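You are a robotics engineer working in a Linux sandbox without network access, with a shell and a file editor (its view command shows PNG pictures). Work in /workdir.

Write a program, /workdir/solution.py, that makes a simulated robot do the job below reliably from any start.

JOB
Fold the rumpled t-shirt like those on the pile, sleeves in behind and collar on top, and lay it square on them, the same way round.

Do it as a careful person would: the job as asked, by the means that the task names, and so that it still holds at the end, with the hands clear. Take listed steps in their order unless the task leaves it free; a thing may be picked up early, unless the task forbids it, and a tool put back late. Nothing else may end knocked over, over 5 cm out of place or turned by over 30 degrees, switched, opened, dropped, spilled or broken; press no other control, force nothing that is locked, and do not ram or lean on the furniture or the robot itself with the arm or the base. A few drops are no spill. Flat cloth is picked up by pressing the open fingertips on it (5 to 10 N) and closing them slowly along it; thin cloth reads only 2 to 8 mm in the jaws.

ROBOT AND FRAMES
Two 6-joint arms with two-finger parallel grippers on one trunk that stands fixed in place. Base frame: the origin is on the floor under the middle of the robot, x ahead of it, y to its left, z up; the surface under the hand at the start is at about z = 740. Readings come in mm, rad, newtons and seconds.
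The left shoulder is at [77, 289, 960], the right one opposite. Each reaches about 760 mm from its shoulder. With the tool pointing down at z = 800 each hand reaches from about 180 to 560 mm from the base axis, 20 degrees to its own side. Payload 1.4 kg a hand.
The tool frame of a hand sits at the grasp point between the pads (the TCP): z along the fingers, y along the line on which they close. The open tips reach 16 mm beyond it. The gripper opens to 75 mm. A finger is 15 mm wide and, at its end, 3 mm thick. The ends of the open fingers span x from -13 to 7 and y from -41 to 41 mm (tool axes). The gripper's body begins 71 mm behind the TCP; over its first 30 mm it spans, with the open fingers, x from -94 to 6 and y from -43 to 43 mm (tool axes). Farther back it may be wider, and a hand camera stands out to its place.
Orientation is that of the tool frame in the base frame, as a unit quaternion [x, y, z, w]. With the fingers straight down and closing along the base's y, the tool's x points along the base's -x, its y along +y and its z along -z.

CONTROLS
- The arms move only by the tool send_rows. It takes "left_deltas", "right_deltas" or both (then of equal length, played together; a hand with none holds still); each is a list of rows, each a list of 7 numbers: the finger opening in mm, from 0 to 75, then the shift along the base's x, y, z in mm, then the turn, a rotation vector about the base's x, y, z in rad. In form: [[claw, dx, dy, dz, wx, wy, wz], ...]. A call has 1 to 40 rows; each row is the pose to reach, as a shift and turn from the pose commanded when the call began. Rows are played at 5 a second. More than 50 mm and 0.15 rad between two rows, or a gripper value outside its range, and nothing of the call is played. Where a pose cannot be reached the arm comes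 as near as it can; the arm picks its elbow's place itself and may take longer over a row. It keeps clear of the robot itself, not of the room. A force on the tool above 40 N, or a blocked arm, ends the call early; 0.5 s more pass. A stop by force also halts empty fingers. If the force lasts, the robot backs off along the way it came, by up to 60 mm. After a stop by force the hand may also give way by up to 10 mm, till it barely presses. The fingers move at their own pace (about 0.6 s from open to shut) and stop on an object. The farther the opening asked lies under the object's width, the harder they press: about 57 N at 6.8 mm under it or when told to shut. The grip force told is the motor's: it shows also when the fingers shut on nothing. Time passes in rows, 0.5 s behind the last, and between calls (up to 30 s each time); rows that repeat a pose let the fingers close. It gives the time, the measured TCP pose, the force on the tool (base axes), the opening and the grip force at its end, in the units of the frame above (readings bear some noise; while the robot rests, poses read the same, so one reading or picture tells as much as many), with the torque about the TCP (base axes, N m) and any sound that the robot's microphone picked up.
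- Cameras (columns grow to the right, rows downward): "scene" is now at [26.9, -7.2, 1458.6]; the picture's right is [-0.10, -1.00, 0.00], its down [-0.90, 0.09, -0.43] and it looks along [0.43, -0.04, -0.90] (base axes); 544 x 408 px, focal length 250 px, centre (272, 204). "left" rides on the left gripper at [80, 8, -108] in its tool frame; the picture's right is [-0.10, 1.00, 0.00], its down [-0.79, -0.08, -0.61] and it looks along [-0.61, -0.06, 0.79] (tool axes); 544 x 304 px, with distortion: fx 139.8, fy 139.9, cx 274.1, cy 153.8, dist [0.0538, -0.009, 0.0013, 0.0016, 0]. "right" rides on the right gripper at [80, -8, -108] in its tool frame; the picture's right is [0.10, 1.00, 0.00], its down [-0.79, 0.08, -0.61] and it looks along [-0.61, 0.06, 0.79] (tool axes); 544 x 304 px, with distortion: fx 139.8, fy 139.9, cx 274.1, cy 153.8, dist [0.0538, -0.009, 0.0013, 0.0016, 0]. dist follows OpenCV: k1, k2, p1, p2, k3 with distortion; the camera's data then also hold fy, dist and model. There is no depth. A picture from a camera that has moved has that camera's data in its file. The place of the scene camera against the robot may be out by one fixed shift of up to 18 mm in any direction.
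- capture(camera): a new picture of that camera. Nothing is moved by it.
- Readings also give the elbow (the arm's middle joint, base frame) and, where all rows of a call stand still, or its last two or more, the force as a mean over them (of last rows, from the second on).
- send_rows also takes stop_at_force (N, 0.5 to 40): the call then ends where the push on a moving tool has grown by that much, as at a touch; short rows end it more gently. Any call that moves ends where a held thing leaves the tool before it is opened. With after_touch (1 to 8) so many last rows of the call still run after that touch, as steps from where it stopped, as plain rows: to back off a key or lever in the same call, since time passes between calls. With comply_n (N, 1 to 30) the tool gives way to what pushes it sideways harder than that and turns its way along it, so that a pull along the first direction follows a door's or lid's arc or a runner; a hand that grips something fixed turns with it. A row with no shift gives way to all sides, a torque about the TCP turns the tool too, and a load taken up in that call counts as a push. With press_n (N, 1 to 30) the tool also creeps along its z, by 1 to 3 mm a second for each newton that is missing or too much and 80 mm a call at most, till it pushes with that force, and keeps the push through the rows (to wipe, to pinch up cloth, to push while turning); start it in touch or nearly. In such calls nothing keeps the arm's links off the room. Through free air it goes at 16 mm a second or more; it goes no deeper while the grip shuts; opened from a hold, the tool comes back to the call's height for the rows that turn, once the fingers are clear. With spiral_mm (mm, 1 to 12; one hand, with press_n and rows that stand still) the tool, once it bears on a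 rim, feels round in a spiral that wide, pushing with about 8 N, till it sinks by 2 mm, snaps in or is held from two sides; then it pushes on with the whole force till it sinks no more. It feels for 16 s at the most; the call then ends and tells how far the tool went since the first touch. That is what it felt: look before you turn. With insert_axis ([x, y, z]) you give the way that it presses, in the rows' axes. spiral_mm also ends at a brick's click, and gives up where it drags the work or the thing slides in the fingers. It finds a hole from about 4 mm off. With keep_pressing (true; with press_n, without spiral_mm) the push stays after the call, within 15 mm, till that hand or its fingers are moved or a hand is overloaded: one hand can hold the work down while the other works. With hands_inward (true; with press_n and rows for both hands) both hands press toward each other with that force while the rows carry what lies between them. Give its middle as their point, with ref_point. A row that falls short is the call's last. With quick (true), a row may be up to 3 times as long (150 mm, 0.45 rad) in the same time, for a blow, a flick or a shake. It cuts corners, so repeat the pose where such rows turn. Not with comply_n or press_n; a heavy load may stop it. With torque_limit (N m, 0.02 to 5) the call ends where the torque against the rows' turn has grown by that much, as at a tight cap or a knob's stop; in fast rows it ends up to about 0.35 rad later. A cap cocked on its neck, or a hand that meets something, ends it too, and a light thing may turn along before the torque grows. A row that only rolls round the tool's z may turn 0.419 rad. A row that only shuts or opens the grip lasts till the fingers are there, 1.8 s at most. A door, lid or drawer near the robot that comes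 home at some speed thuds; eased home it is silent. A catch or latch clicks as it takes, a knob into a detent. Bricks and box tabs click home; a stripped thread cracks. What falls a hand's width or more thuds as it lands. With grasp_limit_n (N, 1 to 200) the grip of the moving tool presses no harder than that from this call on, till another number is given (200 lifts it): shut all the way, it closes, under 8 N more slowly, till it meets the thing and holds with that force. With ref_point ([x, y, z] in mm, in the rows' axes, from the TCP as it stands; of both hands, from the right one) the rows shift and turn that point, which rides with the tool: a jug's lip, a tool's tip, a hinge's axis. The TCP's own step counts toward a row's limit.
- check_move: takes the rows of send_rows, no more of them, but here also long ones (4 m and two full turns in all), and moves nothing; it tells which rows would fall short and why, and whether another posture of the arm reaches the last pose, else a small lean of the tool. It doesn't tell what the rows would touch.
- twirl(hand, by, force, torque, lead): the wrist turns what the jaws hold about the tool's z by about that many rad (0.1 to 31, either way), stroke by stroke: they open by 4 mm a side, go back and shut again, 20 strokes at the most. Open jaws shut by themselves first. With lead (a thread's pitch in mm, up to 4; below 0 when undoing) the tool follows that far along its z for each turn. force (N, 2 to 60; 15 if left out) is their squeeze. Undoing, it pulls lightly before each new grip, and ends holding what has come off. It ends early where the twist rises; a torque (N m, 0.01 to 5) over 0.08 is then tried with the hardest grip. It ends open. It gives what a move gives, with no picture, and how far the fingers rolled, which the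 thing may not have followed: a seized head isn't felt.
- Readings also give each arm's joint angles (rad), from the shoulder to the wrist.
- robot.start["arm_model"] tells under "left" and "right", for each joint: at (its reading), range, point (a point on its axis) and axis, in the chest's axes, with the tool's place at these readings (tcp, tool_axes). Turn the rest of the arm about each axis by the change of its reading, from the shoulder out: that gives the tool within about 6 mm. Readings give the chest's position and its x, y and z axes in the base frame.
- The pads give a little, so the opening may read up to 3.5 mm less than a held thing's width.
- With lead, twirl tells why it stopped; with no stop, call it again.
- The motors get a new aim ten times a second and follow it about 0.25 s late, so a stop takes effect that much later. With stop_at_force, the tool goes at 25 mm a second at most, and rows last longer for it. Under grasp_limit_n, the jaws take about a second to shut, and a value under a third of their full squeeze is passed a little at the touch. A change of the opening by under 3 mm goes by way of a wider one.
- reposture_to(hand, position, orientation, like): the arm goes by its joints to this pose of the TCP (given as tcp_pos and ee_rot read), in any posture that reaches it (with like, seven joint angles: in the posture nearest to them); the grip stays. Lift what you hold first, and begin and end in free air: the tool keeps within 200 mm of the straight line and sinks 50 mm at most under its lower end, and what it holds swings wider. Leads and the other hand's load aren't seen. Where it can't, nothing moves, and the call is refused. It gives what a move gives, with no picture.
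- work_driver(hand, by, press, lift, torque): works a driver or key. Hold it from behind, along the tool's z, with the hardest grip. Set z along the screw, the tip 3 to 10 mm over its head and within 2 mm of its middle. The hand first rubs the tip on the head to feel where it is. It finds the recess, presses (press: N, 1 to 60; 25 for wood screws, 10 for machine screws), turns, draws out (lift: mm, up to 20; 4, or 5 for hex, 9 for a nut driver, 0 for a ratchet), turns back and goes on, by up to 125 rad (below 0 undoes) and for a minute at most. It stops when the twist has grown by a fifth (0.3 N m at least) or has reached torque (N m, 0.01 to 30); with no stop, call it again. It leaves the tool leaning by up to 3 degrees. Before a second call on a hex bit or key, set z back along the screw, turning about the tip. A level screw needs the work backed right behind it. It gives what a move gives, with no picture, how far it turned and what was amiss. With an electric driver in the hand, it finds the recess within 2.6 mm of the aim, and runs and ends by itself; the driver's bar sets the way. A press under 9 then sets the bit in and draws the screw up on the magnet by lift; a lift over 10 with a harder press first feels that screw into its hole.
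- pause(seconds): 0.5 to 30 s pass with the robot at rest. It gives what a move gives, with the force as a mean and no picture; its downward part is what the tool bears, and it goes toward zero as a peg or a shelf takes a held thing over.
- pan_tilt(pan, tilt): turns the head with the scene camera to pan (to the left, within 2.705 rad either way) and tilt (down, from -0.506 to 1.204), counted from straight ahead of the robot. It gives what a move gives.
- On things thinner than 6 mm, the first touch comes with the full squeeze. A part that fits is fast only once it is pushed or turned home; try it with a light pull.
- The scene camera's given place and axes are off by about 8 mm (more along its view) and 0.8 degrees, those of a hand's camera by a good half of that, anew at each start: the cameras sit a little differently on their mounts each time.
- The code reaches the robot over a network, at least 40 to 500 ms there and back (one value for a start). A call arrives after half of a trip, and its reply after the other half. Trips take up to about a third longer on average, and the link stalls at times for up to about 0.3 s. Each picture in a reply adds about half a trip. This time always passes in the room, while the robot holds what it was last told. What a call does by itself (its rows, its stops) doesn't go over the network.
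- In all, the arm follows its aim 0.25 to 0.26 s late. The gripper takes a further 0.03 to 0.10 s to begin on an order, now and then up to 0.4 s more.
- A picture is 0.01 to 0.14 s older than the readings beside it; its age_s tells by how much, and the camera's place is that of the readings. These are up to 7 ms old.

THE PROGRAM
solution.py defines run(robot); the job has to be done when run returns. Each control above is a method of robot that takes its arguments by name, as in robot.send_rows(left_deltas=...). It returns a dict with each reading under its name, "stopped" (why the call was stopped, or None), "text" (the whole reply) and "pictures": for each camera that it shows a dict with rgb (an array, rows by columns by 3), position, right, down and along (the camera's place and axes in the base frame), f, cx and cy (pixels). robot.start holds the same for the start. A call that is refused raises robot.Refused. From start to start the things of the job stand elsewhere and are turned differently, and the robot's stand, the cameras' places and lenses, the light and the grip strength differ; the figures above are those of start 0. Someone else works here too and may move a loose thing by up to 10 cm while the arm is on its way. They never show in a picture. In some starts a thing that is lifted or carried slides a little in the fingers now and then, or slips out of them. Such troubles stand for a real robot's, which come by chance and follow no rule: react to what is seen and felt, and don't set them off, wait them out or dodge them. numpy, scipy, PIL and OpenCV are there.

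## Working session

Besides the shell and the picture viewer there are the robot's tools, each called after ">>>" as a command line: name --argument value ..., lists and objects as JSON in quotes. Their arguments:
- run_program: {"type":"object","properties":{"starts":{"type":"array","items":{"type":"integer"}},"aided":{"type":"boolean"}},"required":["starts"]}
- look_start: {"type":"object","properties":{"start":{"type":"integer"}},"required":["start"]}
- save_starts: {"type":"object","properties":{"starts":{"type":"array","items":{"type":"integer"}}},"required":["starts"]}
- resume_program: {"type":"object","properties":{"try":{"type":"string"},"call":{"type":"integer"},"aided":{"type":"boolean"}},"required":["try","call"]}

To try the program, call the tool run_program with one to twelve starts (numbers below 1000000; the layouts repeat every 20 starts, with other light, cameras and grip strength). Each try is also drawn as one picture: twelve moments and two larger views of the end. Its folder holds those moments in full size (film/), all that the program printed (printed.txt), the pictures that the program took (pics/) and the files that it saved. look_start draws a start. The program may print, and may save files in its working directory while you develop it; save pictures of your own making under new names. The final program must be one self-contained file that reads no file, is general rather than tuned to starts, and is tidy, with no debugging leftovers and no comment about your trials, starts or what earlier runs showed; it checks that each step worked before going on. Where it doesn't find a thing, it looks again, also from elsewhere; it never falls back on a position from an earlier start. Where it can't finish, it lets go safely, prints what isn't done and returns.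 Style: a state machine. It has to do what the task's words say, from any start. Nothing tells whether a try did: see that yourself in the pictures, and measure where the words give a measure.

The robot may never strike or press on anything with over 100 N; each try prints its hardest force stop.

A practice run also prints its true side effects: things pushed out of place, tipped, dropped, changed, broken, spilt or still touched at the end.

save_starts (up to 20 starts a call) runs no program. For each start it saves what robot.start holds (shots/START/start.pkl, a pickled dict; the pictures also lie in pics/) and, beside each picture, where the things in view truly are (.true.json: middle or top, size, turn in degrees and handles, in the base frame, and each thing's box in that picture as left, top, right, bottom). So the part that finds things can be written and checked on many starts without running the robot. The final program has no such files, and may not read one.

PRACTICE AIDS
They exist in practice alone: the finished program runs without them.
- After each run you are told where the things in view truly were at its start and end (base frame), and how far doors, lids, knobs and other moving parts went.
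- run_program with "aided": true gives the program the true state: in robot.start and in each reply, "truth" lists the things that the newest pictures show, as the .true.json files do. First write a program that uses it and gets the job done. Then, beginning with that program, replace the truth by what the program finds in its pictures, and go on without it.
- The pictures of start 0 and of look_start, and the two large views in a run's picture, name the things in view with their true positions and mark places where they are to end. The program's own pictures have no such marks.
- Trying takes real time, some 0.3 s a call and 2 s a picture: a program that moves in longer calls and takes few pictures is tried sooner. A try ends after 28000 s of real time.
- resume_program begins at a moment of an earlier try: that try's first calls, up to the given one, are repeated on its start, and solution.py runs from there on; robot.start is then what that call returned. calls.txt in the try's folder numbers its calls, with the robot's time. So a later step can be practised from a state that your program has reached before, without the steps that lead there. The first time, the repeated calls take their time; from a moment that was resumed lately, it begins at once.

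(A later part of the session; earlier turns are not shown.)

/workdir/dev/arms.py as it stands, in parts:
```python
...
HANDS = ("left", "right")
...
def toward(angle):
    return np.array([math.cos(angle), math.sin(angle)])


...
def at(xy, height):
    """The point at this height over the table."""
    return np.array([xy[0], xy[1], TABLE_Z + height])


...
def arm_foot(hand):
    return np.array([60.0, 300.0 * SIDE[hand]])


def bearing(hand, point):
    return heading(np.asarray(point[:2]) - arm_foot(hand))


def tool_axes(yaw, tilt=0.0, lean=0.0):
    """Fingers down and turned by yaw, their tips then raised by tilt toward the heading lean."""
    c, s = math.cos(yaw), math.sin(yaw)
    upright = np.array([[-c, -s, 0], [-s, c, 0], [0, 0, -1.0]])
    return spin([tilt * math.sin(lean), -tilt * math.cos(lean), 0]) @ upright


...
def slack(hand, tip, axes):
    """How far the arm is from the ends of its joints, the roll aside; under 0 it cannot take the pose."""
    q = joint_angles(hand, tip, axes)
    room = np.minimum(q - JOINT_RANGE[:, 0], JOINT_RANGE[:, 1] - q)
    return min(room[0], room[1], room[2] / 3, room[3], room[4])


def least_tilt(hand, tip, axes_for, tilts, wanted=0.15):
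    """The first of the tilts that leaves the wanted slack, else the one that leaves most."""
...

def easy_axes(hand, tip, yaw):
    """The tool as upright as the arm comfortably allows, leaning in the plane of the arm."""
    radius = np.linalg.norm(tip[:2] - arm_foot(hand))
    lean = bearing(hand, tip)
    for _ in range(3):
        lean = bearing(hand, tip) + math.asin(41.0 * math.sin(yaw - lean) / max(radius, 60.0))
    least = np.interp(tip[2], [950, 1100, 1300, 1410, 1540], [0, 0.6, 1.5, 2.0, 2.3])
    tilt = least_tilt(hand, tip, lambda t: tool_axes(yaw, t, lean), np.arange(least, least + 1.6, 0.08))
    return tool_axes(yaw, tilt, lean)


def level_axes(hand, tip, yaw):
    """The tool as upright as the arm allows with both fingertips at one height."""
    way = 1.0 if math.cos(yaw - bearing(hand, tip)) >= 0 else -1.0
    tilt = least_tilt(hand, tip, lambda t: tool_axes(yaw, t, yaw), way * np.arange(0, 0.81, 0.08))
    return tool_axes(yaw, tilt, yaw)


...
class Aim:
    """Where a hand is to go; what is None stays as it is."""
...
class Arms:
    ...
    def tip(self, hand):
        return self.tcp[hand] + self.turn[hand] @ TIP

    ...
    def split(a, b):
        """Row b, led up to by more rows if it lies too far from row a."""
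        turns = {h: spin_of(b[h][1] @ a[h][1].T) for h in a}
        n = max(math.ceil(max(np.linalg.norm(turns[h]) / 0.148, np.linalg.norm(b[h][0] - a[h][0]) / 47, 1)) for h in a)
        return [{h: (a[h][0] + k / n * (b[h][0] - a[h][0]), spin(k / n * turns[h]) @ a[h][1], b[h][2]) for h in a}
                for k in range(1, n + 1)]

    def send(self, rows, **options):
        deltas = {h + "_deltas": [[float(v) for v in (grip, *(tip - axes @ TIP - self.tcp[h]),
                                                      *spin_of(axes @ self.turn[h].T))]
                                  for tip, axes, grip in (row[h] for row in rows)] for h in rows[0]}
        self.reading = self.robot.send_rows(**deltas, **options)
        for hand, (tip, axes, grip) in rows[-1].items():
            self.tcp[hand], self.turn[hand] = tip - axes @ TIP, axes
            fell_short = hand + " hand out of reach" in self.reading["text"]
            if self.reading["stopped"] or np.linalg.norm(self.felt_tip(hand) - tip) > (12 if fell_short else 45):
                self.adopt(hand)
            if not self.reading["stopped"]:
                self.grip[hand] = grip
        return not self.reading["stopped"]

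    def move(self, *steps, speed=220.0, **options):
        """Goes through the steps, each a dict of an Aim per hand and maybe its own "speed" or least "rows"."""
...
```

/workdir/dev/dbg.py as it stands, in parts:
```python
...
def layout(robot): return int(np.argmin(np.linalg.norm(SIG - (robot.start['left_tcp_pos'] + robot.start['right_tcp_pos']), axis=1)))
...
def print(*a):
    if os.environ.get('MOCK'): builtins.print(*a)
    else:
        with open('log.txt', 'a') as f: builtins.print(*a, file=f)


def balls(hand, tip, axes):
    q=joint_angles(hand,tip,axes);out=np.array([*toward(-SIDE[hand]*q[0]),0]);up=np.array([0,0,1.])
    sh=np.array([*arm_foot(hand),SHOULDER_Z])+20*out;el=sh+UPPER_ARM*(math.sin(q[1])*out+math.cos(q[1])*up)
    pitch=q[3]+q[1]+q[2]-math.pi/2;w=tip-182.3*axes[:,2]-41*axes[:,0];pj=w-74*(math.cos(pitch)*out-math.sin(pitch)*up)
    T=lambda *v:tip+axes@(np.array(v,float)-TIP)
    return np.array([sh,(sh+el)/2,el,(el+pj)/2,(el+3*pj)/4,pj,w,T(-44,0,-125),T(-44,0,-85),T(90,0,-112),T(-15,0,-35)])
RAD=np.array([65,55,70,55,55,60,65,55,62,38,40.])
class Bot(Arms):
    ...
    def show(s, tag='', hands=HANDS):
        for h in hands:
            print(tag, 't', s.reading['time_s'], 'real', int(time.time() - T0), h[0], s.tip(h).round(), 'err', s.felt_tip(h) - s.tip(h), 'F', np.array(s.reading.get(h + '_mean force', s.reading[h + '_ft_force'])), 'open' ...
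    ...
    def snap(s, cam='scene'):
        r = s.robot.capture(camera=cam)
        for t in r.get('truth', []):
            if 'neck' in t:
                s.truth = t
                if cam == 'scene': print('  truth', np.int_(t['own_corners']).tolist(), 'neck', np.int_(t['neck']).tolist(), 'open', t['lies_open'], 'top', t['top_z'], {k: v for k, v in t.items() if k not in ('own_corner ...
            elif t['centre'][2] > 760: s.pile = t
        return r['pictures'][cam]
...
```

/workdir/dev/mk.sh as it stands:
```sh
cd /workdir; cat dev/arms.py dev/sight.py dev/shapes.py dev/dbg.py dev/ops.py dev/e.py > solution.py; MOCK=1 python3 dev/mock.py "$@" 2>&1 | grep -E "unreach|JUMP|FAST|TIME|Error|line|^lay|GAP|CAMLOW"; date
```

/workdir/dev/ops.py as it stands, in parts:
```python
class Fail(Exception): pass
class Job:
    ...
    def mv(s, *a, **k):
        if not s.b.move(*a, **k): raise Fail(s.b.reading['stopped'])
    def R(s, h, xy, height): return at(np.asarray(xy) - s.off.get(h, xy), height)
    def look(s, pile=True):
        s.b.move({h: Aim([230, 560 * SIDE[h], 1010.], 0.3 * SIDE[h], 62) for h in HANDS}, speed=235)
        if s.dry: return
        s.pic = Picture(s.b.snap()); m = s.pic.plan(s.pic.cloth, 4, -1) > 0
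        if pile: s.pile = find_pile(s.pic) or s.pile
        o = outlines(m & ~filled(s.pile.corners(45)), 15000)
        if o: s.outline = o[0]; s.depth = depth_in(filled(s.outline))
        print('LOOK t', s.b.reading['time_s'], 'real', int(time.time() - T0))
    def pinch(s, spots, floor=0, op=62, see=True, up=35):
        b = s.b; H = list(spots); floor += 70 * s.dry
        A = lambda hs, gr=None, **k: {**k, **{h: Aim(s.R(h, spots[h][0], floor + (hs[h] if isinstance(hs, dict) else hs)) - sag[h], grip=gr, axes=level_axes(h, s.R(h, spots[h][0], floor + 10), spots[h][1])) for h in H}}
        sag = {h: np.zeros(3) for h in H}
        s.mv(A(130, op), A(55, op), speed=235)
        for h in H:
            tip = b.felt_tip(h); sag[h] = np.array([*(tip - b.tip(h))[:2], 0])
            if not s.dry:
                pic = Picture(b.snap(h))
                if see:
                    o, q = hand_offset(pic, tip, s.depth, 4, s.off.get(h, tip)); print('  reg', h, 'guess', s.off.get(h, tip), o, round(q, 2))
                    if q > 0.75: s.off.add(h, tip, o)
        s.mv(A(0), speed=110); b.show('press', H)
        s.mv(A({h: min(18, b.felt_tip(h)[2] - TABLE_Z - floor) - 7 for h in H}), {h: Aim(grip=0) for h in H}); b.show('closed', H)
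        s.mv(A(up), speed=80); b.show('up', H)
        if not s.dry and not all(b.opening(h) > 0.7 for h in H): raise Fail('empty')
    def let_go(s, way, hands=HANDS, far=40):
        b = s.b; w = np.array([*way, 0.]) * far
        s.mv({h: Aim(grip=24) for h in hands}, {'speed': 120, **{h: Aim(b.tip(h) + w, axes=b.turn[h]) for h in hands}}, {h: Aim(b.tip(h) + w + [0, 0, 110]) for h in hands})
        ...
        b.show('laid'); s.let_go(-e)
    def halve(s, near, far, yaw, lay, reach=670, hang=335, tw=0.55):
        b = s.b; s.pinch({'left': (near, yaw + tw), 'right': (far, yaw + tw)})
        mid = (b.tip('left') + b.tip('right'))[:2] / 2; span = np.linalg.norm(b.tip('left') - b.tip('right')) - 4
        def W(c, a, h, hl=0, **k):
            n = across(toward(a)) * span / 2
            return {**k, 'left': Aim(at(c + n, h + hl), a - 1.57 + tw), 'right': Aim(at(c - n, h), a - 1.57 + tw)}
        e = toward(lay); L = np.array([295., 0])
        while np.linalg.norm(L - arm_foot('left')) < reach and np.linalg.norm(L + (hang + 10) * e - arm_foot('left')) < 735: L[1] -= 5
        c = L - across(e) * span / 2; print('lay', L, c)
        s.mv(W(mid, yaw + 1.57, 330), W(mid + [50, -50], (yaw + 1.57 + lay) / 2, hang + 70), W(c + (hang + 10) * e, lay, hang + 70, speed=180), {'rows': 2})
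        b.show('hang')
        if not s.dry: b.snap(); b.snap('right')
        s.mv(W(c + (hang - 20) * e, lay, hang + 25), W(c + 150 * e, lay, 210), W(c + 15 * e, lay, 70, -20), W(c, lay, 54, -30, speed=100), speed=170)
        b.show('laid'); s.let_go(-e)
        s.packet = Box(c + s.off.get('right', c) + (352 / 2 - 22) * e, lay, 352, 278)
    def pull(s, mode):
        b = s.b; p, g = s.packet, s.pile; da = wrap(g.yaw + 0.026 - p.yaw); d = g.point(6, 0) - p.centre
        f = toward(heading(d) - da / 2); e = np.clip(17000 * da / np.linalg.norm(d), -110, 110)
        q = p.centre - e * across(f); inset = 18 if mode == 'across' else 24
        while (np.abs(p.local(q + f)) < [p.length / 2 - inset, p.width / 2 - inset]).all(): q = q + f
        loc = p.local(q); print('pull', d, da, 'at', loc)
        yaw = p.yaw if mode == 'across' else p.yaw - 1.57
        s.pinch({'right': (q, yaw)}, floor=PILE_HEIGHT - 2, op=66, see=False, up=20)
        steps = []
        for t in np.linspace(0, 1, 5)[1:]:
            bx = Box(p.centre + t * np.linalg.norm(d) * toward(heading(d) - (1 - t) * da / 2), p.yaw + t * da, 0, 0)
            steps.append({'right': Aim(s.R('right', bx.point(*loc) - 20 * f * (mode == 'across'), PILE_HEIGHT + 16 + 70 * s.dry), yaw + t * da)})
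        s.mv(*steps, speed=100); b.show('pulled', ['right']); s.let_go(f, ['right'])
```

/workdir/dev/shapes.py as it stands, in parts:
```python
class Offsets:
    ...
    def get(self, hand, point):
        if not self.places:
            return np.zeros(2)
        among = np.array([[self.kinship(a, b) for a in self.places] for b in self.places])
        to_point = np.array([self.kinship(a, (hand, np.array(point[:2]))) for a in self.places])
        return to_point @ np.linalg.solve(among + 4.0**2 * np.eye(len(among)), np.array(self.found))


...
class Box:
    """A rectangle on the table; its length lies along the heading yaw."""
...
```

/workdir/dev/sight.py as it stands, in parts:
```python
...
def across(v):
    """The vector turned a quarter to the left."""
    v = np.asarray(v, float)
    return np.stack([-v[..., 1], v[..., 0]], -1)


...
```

View /workdir/start0/pics/000_scene.png

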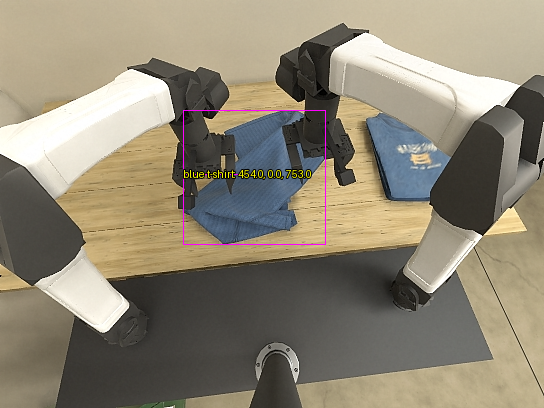

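```bash
cd /workdir && cat dev/vis.py && cat dev/e007.py && python3 dev/last.py 007 -n 4 -s 0.36
```

```text
import json,sys,glob,os,numpy as np,cv2
def load(path):
    c=json.load(open(path[:-4]+'.json'))
    for k in ('position','right','down','along','dist'):
        if k in c: c[k]=np.array(c[k],float)
    c['rgb']=cv2.imread(path)[:,:,::-1].copy()
    return c
def project(c,P):
    d=np.asarray(P,float)-c['position'];z=d@c['along'];z=np.where(z>1,z,np.nan)
    x=d@c['right']/z;y=d@c['down']/z
    if 'dist' in c:
        k1,k2,p1,p2,k3=c['dist'];r2=x*x+y*y;r2=np.where(r2<5.5,r2,np.nan);g=1+k1*r2+k2*r2*r2+k3*r2**3
        x,y=x*g+2*p1*x*y+p2*(r2+2*x*x),y*g+p1*(r2+2*y*y)+2*p2*x*y
    return np.stack([c['cx']+c['f']*x,c['cy']+c.get('fy',c['f'])*y],-1)
def ortho(c,z=742,xr=(100,1000),yr=(-850,850),s=1.0,grid=True):
    xs=np.arange(xr[1],xr[0],-1/s);ys=np.arange(yr[1],yr[0],-1/s)
    X,Y=np.meshgrid(xs,ys,indexing='ij')
    uv=np.nan_to_num(project(c,np.stack([X,Y,np.full_like(X,z)],-1)),nan=-99).astype(np.float32)-0.5
    im=cv2.remap(c['rgb'],uv[...,0],uv[...,1],cv2.INTER_CUBIC)[:,:,::-1].copy()
    if grid:
        for x in range(-200,1200,100):
            for y in range(-1000,1000,100):
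                p=(int((yr[1]-y)*s),int((xr[1]-x)*s));cv2.drawMarker(im,p,(0,0,255),cv2.MARKER_CROSS,5)
            cv2.putText(im,str(x),(0,int((xr[1]-x)*s)+4),0,0.35,(0,0,160))
        for y in range(-1000,1000,100): cv2.putText(im,str(y),(int((yr[1]-y)*s)-10,10),0,0.33,(0,0,160))
    return im
def tile(ims,n):
    h=max(i.shape[0] for i in ims);w=max(i.shape[1] for i in ims)
    W=np.zeros((h*((len(ims)+n-1)//n),w*min(n,len(ims)),3),np.uint8)
    for j,i in enumerate(ims): W[h*(j//n):h*(j//n)+i.shape[0],w*(j%n):w*(j%n)+i.shape[1]]=i
    return W
def pinch(b, g, yaw, op=45, mode='pos', z=742, depth=7):
    todo = list(g); R = {h: level_axes(h, P(g[h], z + 10), yaw[h]) for h in todo}
    A = lambda zs, gr=None, **k: {**k, **{h: Aim(P(g[h], zs[h] if isinstance(zs, dict) else zs), grip=gr, axes=R[h]) for h in todo}}
    b.move(A(z + 60, op), A(z - 3, speed=110)); b.show('press', todo)
    zc = {h: min(760, b.felt_tip(h)[2]) for h in todo}; Z = lambda d: {h: zc[h] - d for h in todo}
    shut = {h: Aim(grip=0) for h in todo}
    if mode == 'pos': b.move(A(Z(depth)), shut)
    elif mode == 'ramp': b.move(A(Z(depth)), A(Z(depth - 4), 0, rows=6))
    else: b.move(A(Z(3)), A(Z(3)), shut, press_n=6)
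    b.show('closed', todo)
    b.move(A(z + 40), speed=80); b.show('up', todo)
    return all(b.opening(h) > 0.7 for h in todo)
def run(robot):
    b = Bot(robot); k = [0, 1, 2, 4, 7, 8, 11, 12, 16, 17, 18, 14].index(layout(robot))
    op = [45, 45, 60, 75][k % 4]; mode = ['pos', 'ramp', 'press'][k // 4]; e = [22, 8, 15, 10][k % 4]; print('VAR', op, mode, e)
    t = robot.start['truth'][0]; c = np.array(t['own_corners'])[:, :2]
    d = c[1] - c[0]; a = np.arctan2(d[1], d[0]) - np.arctan2(-432, -69)
    rot = lambda v: Rotation.from_rotvec([0, 0, a]).apply([*v, 0])[:2]
    g = {'left': c[1] + rot(np.array([255 + e, 88]) - [616, -321]), 'right': c[1] + rot(25 * np.array([-.715, .7]) + e * np.array([.7, .715]))}
    g['left'][0] = max(g['left'][0], 232)
    robot.pan_tilt(pan=0, tilt=1.0)
    ok = pinch(b, g, {'left': -1.57, 'right': a - 0.78}, op, mode)
    b.snap('left'); b.snap('right')
    if not ok: return
    W = lambda x, z, half=290, y=60, **k: {**k, **{h: Aim([x, y + half * SIDE[h], z], -1.4) for h in HANDS}}
    if not b.move({'left': Aim([330, 220, 950], -1.4), 'right': Aim([520, -260, 950], -1.3)}, W(400, 1200, 280), W(330, 1410, y=100), W(250, 1410, y=100, speed=100), {'rows': 3}): return
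    b.show('lift'); b.snap()
    if not b.move(W(330, 1350, y=100), W(780, 900), W(770, 790), speed=200): return
    b.show('laid')
    b.move({h: Aim(grip=30) for h in HANDS}, {h: Aim(b.tip(h) + [-10, 0, 100]) for h in HANDS}, {h: Aim([200, 560 * SIDE[h], 1000.], 0.3 * SIDE[h]) for h in HANDS})
    b.show('end'); b.snap()
```

View /workdir/view/a.png

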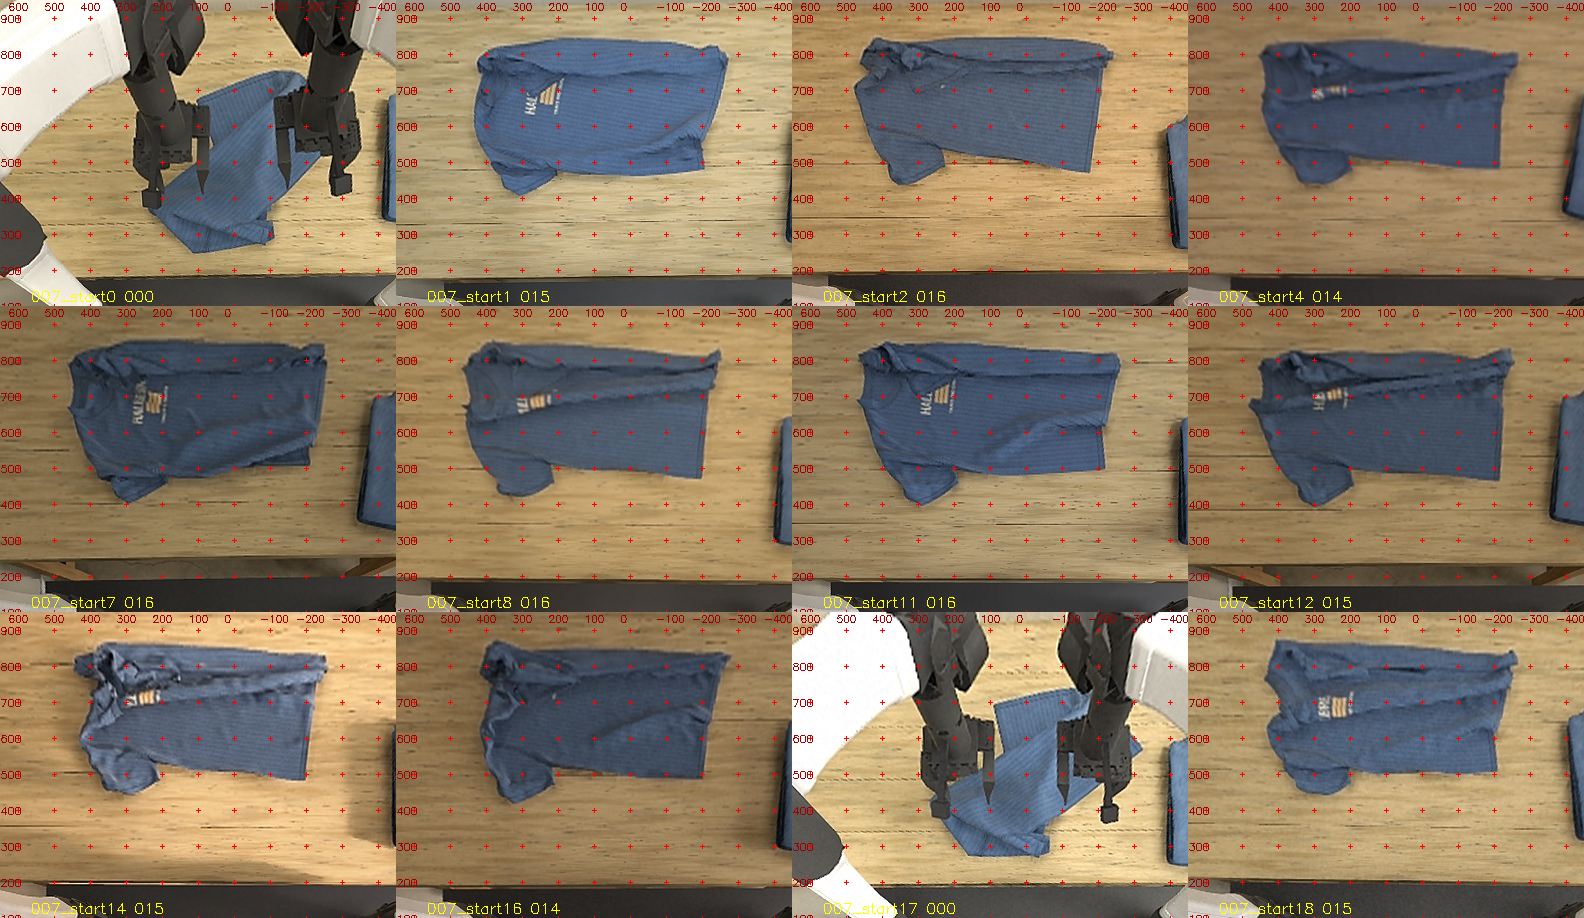

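```bash
cd /workdir && cat dev/t_col.py | head -40; python3 - <<'E'
import re
s=open('dev/arms.py').read()
s=s.replace('''def level_axes(hand, tip, yaw):
    """The tool as upright as the arm allows with both fingertips at one height."""
    way = 1.0 if math.cos(yaw - bearing(hand, tip)) >= 0 else -1.0
    tilt = least_tilt(hand, tip, lambda t: tool_axes(yaw, t, yaw), way * np.arange(0, 0.81, 0.08))''','''def level_axes(hand, tip, yaw, least=0.0):
    """The tool as upright as the arm allows with both fingertips at one height."""
    way = 1.0 if math.cos(yaw - bearing(hand, tip)) >= 0 else -1.0
    tilt = least_tilt(hand, tip, lambda t: tool_axes(yaw, t, yaw), way * np.arange(least, 0.81, 0.08))''')
s=s.replace('def easy_axes(hand, tip, yaw):','def easy_axes(hand, tip, yaw, least=0.0):').replace('    least = np.interp(tip[2], [950, 1100, 1300, 1410, 1540], [0, 0.6, 1.5, 2.0, 2.3])','    least = max(least, np.interp(tip[2], [950, 1100, 1300, 1410, 1540], [0, 0.6, 1.5, 2.0, 2.3]))')
open('dev/arms.py','w').write(s)
E
cat > dev/t_col.py <<'E'
import os;os.environ['MOCK']='1'
exec(''.join(open(f'/workdir/dev/{n}.py').read() for n in 'arms sight shapes dbg'.split()))
def gap(L,R):
    G=np.linalg.norm(balls('left',*L)[:,None]-balls('right',*R),axis=2)-RAD[:,None]-RAD;return int(G.min())
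for y in (40,130):
  for yl,tl,yr,tr in [(0.45,0,0.45,0),(-0.1,0.0,0.3,0),(-0.1,0.3,0.3,0),(-0.4,0.3,0.3,0),(-0.4,0.45,0.3,0),(-0.4,0.45,0.0,0),(-0.6,0.4,0.45,0),(-0.4,0.45,-0.3,0)]:
    e=toward(-0.1);n=np.array([310,y]);f=n+226*e;row=[]
    L=at(n,0),level_axes('left',at(n,10),yl,tl);R=at(f,0),level_axes('right',at(f,10),yr,tr);row.append(gap(L,R))
    for h in (60,120,180,240,300,360,420):
        row.append(gap((at(n,h),easy_axes('left',at(n,h),yl,tl)),(at(f,h),easy_axes('right',at(f,h),yr,tr))))
    print(y,yl,tl,yr,tr,row,'tiltR',round(math.acos(-R[1][2,2]),2),round(slack('left',*L),2),round(slack('right',*R),2))
E
python3 dev/t_col.py
```

```text
import pickle,glob
exec(open('dev/arms.py').read())
from scipy.optimize import minimize
np.set_printoptions(precision=1,suppress=True,linewidth=200)
D=sum([pickle.load(open(f,'rb')) for f in glob.glob('runs/011*/chk.pkl')],[])
def balls(hand,tip,axes):
    q=joint_angles(hand,tip,axes);out=np.array([*toward(-SIDE[hand]*q[0]),0]);up=np.array([0,0,1.])
    sh=np.array([*arm_foot(hand),SHOULDER_Z])+20*out;el=sh+UPPER_ARM*(math.sin(q[1])*out+math.cos(q[1])*up)
    pitch=q[3]+q[1]+q[2]-math.pi/2;w=tip-182.3*axes[:,2]-41*axes[:,0];pj=w-74*(math.cos(pitch)*out-math.sin(pitch)*up)
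    T=lambda *v:tip+axes@(np.array(v,float)-TIP)
    return np.array([el,(el+pj)/2,(el+3*pj)/4,pj,w,T(-44,0,-125),T(-44,25,-85),T(-44,-25,-85),T(80,0,-115),T(30,0,-120),T(-15,0,-35),T(-75,0,-85)])
A=[(p,'other arm' in t) for p,t in D if len(p)==2]
M=np.array([np.linalg.norm(balls('left',*p['left'])[:,None]-balls('right',*p['right']),axis=2) for p,_ in A]);y=np.array([c for _,c in A])*2-1
r0=np.array([60,45,45,50,45,45,40,40,30,20,25,30.])
gap=lambda r:(M-r[:,None]-r).min((1,2))
f=lambda r:np.logaddexp(0,y*gap(r)/4).sum()+((r-r0)**2).sum()/200
r=minimize(f,r0,method='Powell').x;g=gap(r);print(r,(y>0).sum(),((g<0)!=(y>0)).sum(),np.sort(g[y>0])[-12:],np.sort(g[y<0])[:12])
for p,t in []: pass
B=[(h,*p[h],'body' in t) for p,t in D if len(p)==1 for h in p]
X=np.array([balls(*b[:3]) for b in B]);y=np.array([b[3] for b in B])*2-1
def gap(r):
    d=np.stack([X[...,0]-155,np.abs(X[...,1])-r[12],np.abs(X[...,2]-r[13])-r[14]],-1);return (np.linalg.norm(np.maximum(d,0),axis=2)+np.minimum(d.max(2),0)-r[:12]).min(1)
r0=np.r_[r,400,880,12]
f=lambda r:np.logaddexp(0,y*gap(r)/4).sum()+((r-r0)**2).sum()/400
r=minimize(f,r0,method='Powell').x;g=gap(r);print(r,(y>0).sum(),((g<0)!=(y>0)).sum(),np.sort(g[y>0])[-12:],np.sort(g[y<0])[:12])
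for b in sorted(B,key=lambda b:b[1][0]):
    if abs(yaw_of(b[2]))>1.2 and abs(b[1][1])<380 and b[1][0]<235: print(b[0][0],b[1],round(yaw_of(b[2]),1),np.degrees(b[2][0,2]).round(),b[3])
40 0.45 0 0.45 0 [20, 26, 27, 27, 44, 64, 80, 99] tiltR 0.4 0.4 0.15
40 -0.1 0.0 0.3 0 [-17, -6, -5, -1, 17, 49, 67, 84] tiltR 0.41 0.43 0.15
40 -0.1 0.3 0.3 0 [9, 24, 25, 28, 34, 49, 67, 84] tiltR 0.41 0.33 0.15
40 -0.4 0.3 0.3 0 [8, 18, 19, 22, 28, 43, 61, 82] tiltR 0.41 0.32 0.15
40 -0.4 0.45 0.3 0 [23, 34, 35, 37, 43, 51, 61, 82] tiltR 0.41 0.26 0.15
40 -0.4 0.45 0.0 0 [1, 12, 12, 13, 17, 25, 39, 56] tiltR 0.45 0.26 0.16
40 -0.6 0.4 0.45 0 [35, 40, 41, 44, 49, 45, 55, 76] tiltR 0.4 0.28 0.15
40 -0.4 0.45 -0.3 0 [5, 2, 0, -1, -1, 2, 19, 32] tiltR 0.55 0.26 0.15
130 0.45 0 0.45 0 [11, 37, 35, 34, 52, 71, 91, 109] tiltR 0.63 0.31 0.15
130 -0.1 0.0 0.3 0 [-13, 7, 11, 17, 36, 57, 79, 99] tiltR 0.66 0.34 0.15
130 -0.1 0.3 0.3 0 [16, 36, 39, 44, 52, 57, 79, 99] tiltR 0.66 0.23 0.15
130 -0.4 0.3 0.3 0 [15, 30, 33, 39, 47, 52, 73, 98] tiltR 0.66 0.23 0.15
130 -0.4 0.45 0.3 0 [28, 45, 48, 52, 59, 61, 73, 98] tiltR 0.66 0.17 0.15
130 -0.4 0.45 0.0 0 [9, 20, 22, 25, 32, 39, 52, 70] tiltR 0.79 0.17 0.15
130 -0.6 0.4 0.45 0 [40, 52, 55, 60, 57, 50, 67, 93] tiltR 0.63 0.19 0.15
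130 -0.4 0.45 -0.3 0 [14, 4, 4, 5, 9, 16, 28, 44] tiltR 0.8 0.17 -0.09
```

```bash
cd /workdir && python3 - <<'E'
s=open('dev/ops.py').read()
s=s.replace("axes=level_axes(h, s.R(h, spots[h][0], floor + 10), spots[h][1]))","axes=level_axes(h, s.R(h, spots[h][0], floor + 10), *spots[h][1:]))")
a=s.index('    def halve');b=s.index('    def pull')
s=s[:a]+'''    def halve(s, near, far, yaw, lay, reach=670, hang=335, tw={'left': -0.5, 'right': 0.55}, lean=0.4):
        b = s.b; s.pinch({'left': (near, yaw + tw['left'], lean), 'right': (far, yaw + tw['right'])})
        mid = (b.tip('left') + b.tip('right'))[:2] / 2; span = np.linalg.norm(b.tip('left') - b.tip('right')) - 4
        def W(c, a, h, hl=0, **k):
            n = across(toward(a)) * span / 2; p = {'left': at(c + n, h + hl), 'right': at(c - n, h)}
            return {**k, **{h: Aim(p[h], axes=easy_axes(h, p[h], a - 1.57 + tw[h], lean * (h == 'left'))) for h in HANDS}}
        e = toward(lay); L = np.array([305., 0])
        while np.linalg.norm(L - arm_foot('left')) < reach and np.linalg.norm(L + (hang + 10) * e - arm_foot('left')) < 735: L[1] -= 5
        c = L - across(e) * span / 2; print('lay', L, c)
        s.mv(W(mid, yaw + 1.57, 180, speed=160), W(mid, yaw + 1.57, 330, speed=160))
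        if not s.dry: b.snap()
        s.mv(W(mid + [50, -50], (yaw + 1.57 + lay) / 2, hang + 70), W(c + (hang + 10) * e, lay, hang + 70, speed=180), {'rows': 2})
        b.show('hang')
        if not s.dry: b.snap(); b.snap('right')
        s.mv(W(c + (hang - 20) * e, lay, hang + 25), W(c + 150 * e, lay, 210), W(c + 15 * e, lay, 70, -20), W(c, lay, 54, -30, speed=100), speed=170)
        b.show('laid'); s.let_go(-e, far=30)
        s.packet = Box(c + s.off.get('right', c) + (352 / 2 - 22) * e, lay, 352, 278)
'''+s[b:]
s=s.replace("if not s.b.move(*a, **k): raise Fail(s.b.reading['stopped'])","if not s.b.move(*a, **k): raise Fail(s.b.reading['stopped'] or 'short')")
open('dev/ops.py','w').write(s)
s=open('dev/arms.py').read()
s=s.replace('''        return not self.reading["stopped"]

    def move''','''        return not self.reading["stopped"] and all(np.linalg.norm(self.tip(h) - rows[-1][h][0]) < 30 for h in rows[-1])

    def move''')
open('dev/arms.py','w').write(s)
E
cat > dev/e.py <<'E'
def run(robot):
    k = layout(robot); j = Job(robot, True); j.pile = Box(np.array([450., -540]), 0, 342, 271); A = np.array
    robot.pan_tilt(pan=0, tilt=1.0); j.look()
    sk = -0.1; e = toward(sk); o = A([290, [-260, -170][k // 3 % 2]]) + 304 * across(e)
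    try: j.halve(o, o + 226 * e, sk, [0, 0.18, 0.35][k % 3], **[{}, dict(tw={'left': -0.3, 'right': 0.4}, lean=0.45)][k // 6]); j.look()
    except Fail as f: print('FAIL', f)
E
sh dev/mk.sh 0 1 5 6 11
```

```text
lay [ 305. -140.] [ 305. -251.]
TIME 26.400000000000002
lay [ 305. -210.] [ 324.9 -319.2]
TIME 25.799999999999997
lay [ 305. -285.] [ 343.1 -389.3]
TIME 27.000000000000004
  GAP 23 [16  8  9] [320.3  42.5 865. ] [545.2  19.9 865. ]
  GAP 23 [1 8 9] [320.3  42.5 828.3] [545.2  19.9 828.3]
  GAP 23 [0 8 9] [320.3  42.5 803. ] [545.2  19.9 803. ]
  GAP 23 [1 8 9] [320.3  42.5 831. ] [545.2  19.9 831. ]
lay [ 305. -140.] [ 305. -251.]
  GAP 23 [6 6 9] [ 275. -140.  874.] [ 275. -362.  904.]
TIME 26.200000000000003
lay [ 305. -285.] [ 343.1 -389.3]
  CAMLOW left 782 [ 305. -285.  764.]
  CAMLOW left 782 [ 276.8 -295.3  874. ]
TIME 26.8
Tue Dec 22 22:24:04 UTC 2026
```

>>> run_program --starts '[0,1,2,3,4,5,6,7,8,9,10,11]' --aided true

```text
start 0: the program ran to its end; ended at 30 s after 11 calls; force stops 0; side effects: none; picture: runs/013_start0/film.png
truly, at the start (base frame, mm): blue t-shirt middle [454.0, 0.0, 753.0], its own corners (two of the hem, then the upper outer ends) [[685.0, 111.0, 742.0], [616.0, -321.0, 742.0], [287.0, -79.0, 741.0], [340.0, -78.0, 751.0]], the middle of its top edge [347.0, 169.0, 747.0], 46% lying open
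truly, at the end (base frame, mm): blue t-shirt middle [454.0, 0.0, 753.0], its own corners (two of the hem, then the upper outer ends) [[685.0, 111.0, 742.0], [616.0, -321.0, 742.0], [287.0, -79.0, 741.0], [340.0, -78.0, 751.0]], the middle of its top edge [347.0, 169.0, 747.0], 46% lying open; folded blue t-shirt middle [506.0, -534.0, 769.0], turned -92.0 degrees; folded blue t-shirt middle [511.0, -545.0, 749.0], turned -95.0 degrees

start 1: the program ran to its end; ended at 34 s after 11 calls; force stops 0; side effects: none; picture: runs/013_start1/film.png
truly, at the start (base frame, mm): blue t-shirt middle [454.0, 5.0, 753.0], its own corners (two of the hem, then the upper outer ends) [[681.0, 125.0, 742.0], [627.0, -310.0, 742.0], [290.0, -80.0, 741.0], [342.0, -77.0, 751.0]], the middle of its top edge [340.0, 170.0, 747.0], 46% lying open
truly, at the end (base frame, mm): blue t-shirt middle [454.0, 5.0, 753.0], its own corners (two of the hem, then the upper outer ends) [[681.0, 125.0, 742.0], [627.0, -310.0, 742.0], [290.0, -80.0, 741.0], [342.0, -77.0, 751.0]], the middle of its top edge [340.0, 170.0, 747.0], 46% lying open; folded blue t-shirt middle [446.0, -553.0, 769.0], turned -94.0 degrees; folded blue t-shirt middle [451.0, -566.0, 749.0], turned -96.0 degrees

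start 2: the program ran to its end; ended at 34 s after 11 calls; force stops 0; side effects: none; picture: runs/013_start2/film.png
truly, at the start (base frame, mm): blue t-shirt middle [424.0, 10.0, 753.0], its own corners (two of the hem, then the upper outer ends) [[649.0, 134.0, 742.0], [603.0, -302.0, 742.0], [262.0, -78.0, 741.0], [314.0, -74.0, 751.0]], the middle of its top edge [308.0, 173.0, 747.0], 46% lying open
truly, at the end (base frame, mm): blue t-shirt middle [424.0, 10.0, 753.0], its own corners (two of the hem, then the upper outer ends) [[649.0, 134.0, 742.0], [603.0, -302.0, 742.0], [262.0, -78.0, 741.0], [314.0, -74.0, 751.0]], the middle of its top edge [308.0, 173.0, 747.0], 46% lying open; folded blue t-shirt middle [437.0, -541.0, 769.0], turned -85.0 degrees; folded blue t-shirt middle [442.0, -544.0, 749.0], turned -88.0 degrees

start 3: the program ran to its end; ended at 34 s after 11 calls; force stops 0; side effects: none; picture: runs/013_start3/film.png
truly, at the start (base frame, mm): blue t-shirt middle [385.0, 79.0, 753.0], its own corners (two of the hem, then the upper outer ends) [[630.0, 154.0, 742.0], [496.0, -263.0, 742.0], [208.0, 26.0, 741.0], [260.0, 20.0, 751.0]], the middle of its top edge [304.0, 262.0, 747.0], 46% lying open; folded blue t-shirt middle [393.0, -491.0, 769.0], turned -93.0 degrees
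truly, at the end (base frame, mm): blue t-shirt middle [385.0, 79.0, 753.0], its own corners (two of the hem, then the upper outer ends) [[630.0, 154.0, 742.0], [496.0, -263.0, 742.0], [208.0, 26.0, 741.0], [260.0, 20.0, 751.0]], the middle of its top edge [304.0, 262.0, 747.0], 46% lying open; folded blue t-shirt middle [393.0, -491.0, 769.0], turned -93.0 degrees; folded blue t-shirt middle [398.0, -503.0, 749.0], turned -95.0 degrees

start 4: the program ran to its end; ended at 32 s after 11 calls; force stops 0; side effects: none; picture: runs/013_start4/film.png
truly, at the start (base frame, mm): blue t-shirt middle [421.0, 9.0, 753.0], its own corners (two of the hem, then the upper outer ends) [[653.0, 118.0, 742.0], [579.0, -314.0, 742.0], [253.0, -68.0, 741.0], [305.0, -68.0, 751.0]], the middle of its top edge [315.0, 179.0, 747.0], 46% lying open
truly, at the end (base frame, mm): blue t-shirt middle [421.0, 9.0, 753.0], its own corners (two of the hem, then the upper outer ends) [[653.0, 118.0, 742.0], [579.0, -314.0, 742.0], [253.0, -68.0, 741.0], [305.0, -68.0, 751.0]], the middle of its top edge [315.0, 179.0, 747.0], 46% lying open; folded blue t-shirt middle [512.0, -533.0, 769.0], turned -99.0 degrees; folded blue t-shirt middle [515.0, -542.0, 749.0], turned -102.0 degrees

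start 5: the program ran to its end; ended at 33 s after 11 calls; force stops 0; side effects: none; picture: runs/013_start5/film.png
truly, at the start (base frame, mm): blue t-shirt middle [402.0, 6.0, 753.0], its own corners (two of the hem, then the upper outer ends) [[633.0, 118.0, 742.0], [564.0, -315.0, 742.0], [235.0, -73.0, 741.0], [288.0, -72.0, 751.0]], the middle of its top edge [294.0, 175.0, 747.0], 46% lying open; folded blue t-shirt middle [463.0, -537.0, 769.0], turned -76.0 degrees; folded blue t-shirt middle [468.0, -541.0, 749.0], turned -78.0 degrees
truly, at the end (base frame, mm): blue t-shirt middle [402.0, 6.0, 753.0], its own corners (two of the hem, then the upper outer ends) [[633.0, 118.0, 742.0], [564.0, -315.0, 742.0], [235.0, -73.0, 741.0], [288.0, -72.0, 751.0]], the middle of its top edge [294.0, 175.0, 747.0], 46% lying open; folded blue t-shirt middle [463.0, -537.0, 769.0], turned -76.0 degrees; folded blue t-shirt middle [468.0, -541.0, 749.0], turned -78.0 degrees

start 6: the program ran to its end; ended at 31 s after 11 calls; force stops 0; side effects: none; picture: runs/013_start6/film.png
truly, at the start (base frame, mm): blue t-shirt middle [374.0, 7.0, 753.0], its own corners (two of the hem, then the upper outer ends) [[605.0, 119.0, 742.0], [537.0, -314.0, 742.0], [207.0, -73.0, 741.0], [260.0, -71.0, 751.0]], the middle of its top edge [266.0, 175.0, 747.0], 46% lying open; folded blue t-shirt middle [422.0, -524.0, 769.0], turned -87.0 degrees; folded blue t-shirt middle [427.0, -530.0, 749.0], turned -90.0 degrees
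truly, at the end (base frame, mm): blue t-shirt middle [374.0, 7.0, 753.0], its own corners (two of the hem, then the upper outer ends) [[605.0, 119.0, 742.0], [537.0, -314.0, 742.0], [207.0, -73.0, 741.0], [260.0, -71.0, 751.0]], the middle of its top edge [266.0, 175.0, 747.0], 46% lying open; folded blue t-shirt middle [422.0, -524.0, 769.0], turned -87.0 degrees; folded blue t-shirt middle [427.0, -530.0, 749.0], turned -90.0 degrees

start 7: the program ran to its end; ended at 30 s after 11 calls; force stops 0; side effects: none; picture: runs/013_start7/film.png
truly, at the start (base frame, mm): blue t-shirt middle [475.0, 52.0, 753.0], its own corners (two of the hem, then the upper outer ends) [[710.0, 153.0, 742.0], [624.0, -276.0, 742.0], [305.0, -21.0, 741.0], [357.0, -22.0, 751.0]], the middle of its top edge [374.0, 224.0, 747.0], 45% lying open
truly, at the end (base frame, mm): blue t-shirt middle [475.0, 52.0, 753.0], its own corners (two of the hem, then the upper outer ends) [[710.0, 153.0, 742.0], [624.0, -276.0, 742.0], [305.0, -21.0, 741.0], [357.0, -22.0, 751.0]], the middle of its top edge [374.0, 224.0, 747.0], 45% lying open; folded blue t-shirt middle [488.0, -488.0, 769.0], turned -97.0 degrees; folded blue t-shirt middle [491.0, -500.0, 749.0], turned -100.0 degrees

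start 8: the program ran to its end; ended at 34 s after 11 calls; force stops 0; side effects: none; picture: runs/013_start8/film.png
truly, at the start (base frame, mm): blue t-shirt middle [445.0, 0.0, 753.0], its own corners (two of the hem, then the upper outer ends) [[680.0, 104.0, 742.0], [597.0, -326.0, 742.0], [276.0, -74.0, 741.0], [328.0, -74.0, 751.0]], the middle of its top edge [343.0, 172.0, 747.0], 45% lying open
truly, at the end (base frame, mm): blue t-shirt middle [445.0, 0.0, 753.0], its own corners (two of the hem, then the upper outer ends) [[680.0, 104.0, 742.0], [597.0, -326.0, 742.0], [276.0, -74.0, 741.0], [328.0, -74.0, 751.0]], the middle of its top edge [343.0, 172.0, 747.0], 45% lying open; folded blue t-shirt middle [467.0, -541.0, 769.0], turned -92.0 degrees; folded blue t-shirt middle [472.0, -553.0, 749.0], turned -95.0 degrees

start 9: the program ran to its end; ended at 32 s after 11 calls; force stops 0; side effects: none; picture: runs/013_start9/film.png
truly, at the start (base frame, mm): blue t-shirt middle [395.0, 51.0, 753.0], its own corners (two of the hem, then the upper outer ends) [[626.0, 163.0, 742.0], [557.0, -270.0, 742.0], [228.0, -28.0, 741.0], [281.0, -27.0, 751.0]], the middle of its top edge [287.0, 220.0, 747.0], 46% lying open
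truly, at the end (base frame, mm): blue t-shirt middle [395.0, 51.0, 753.0], its own corners (two of the hem, then the upper outer ends) [[626.0, 163.0, 742.0], [557.0, -270.0, 742.0], [228.0, -28.0, 741.0], [281.0, -27.0, 751.0]], the middle of its top edge [287.0, 220.0, 747.0], 46% lying open; folded blue t-shirt middle [462.0, -475.0, 769.0], turned -96.0 degrees; folded blue t-shirt middle [466.0, -488.0, 749.0], turned -99.0 degrees

start 10: the program ran to its end; ended at 34 s after 11 calls; force stops 0; side effects: none; picture: runs/013_start10/film.png
truly, at the start (base frame, mm): blue t-shirt middle [377.0, 112.0, 753.0], its own corners (two of the hem, then the upper outer ends) [[596.0, 245.0, 742.0], [569.0, -192.0, 742.0], [218.0, 16.0, 741.0], [270.0, 23.0, 751.0]], the middle of its top edge [253.0, 269.0, 747.0], 45% lying open; folded blue t-shirt middle [419.0, -412.0, 769.0], turned -96.0 degrees
truly, at the end (base frame, mm): blue t-shirt middle [377.0, 112.0, 753.0], its own corners (two of the hem, then the upper outer ends) [[596.0, 245.0, 742.0], [569.0, -192.0, 742.0], [218.0, 16.0, 741.0], [270.0, 23.0, 751.0]], the middle of its top edge [253.0, 269.0, 747.0], 45% lying open; folded blue t-shirt middle [419.0, -412.0, 769.0], turned -96.0 degrees; folded blue t-shirt middle [423.0, -425.0, 749.0], turned -99.0 degrees

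start 11: the program ran to its end; ended at 33 s after 11 calls; force stops 0; side effects: none; picture: runs/013_start11/film.png
truly, at the start (base frame, mm): blue t-shirt middle [431.0, 34.0, 753.0], its own corners (two of the hem, then the upper outer ends) [[674.0, 115.0, 742.0], [550.0, -306.0, 742.0], [255.0, -23.0, 741.0], [307.0, -28.0, 751.0]], the middle of its top edge [346.0, 215.0, 747.0], 46% lying open; folded blue t-shirt middle [467.0, -554.0, 769.0], turned -89.0 degrees; folded blue t-shirt middle [473.0, -562.0, 749.0], turned -92.0 degrees
truly, at the end (base frame, mm): blue t-shirt middle [431.0, 34.0, 753.0], its own corners (two of the hem, then the upper outer ends) [[674.0, 115.0, 742.0], [550.0, -306.0, 742.0], [255.0, -23.0, 741.0], [307.0, -28.0, 751.0]], the middle of its top edge [346.0, 215.0, 747.0], 46% lying open; folded blue t-shirt middle [467.0, -554.0, 769.0], turned -89.0 degrees; folded blue t-shirt middle [473.0, -562.0, 749.0], turned -92.0 degrees
```

```bash
cd /workdir && for k in 0 1 2 3 4 5 6 7 8 9 10 11; do echo "== $k"; grep -E "NOTE|FAIL|stop" runs/013_start$k/log.txt | cut -c1-260; done
```

```text
== 0
== 1
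== 2
== 3
== 4
== 5
== 6
== 7
== 8
== 9
== 10
== 11
```

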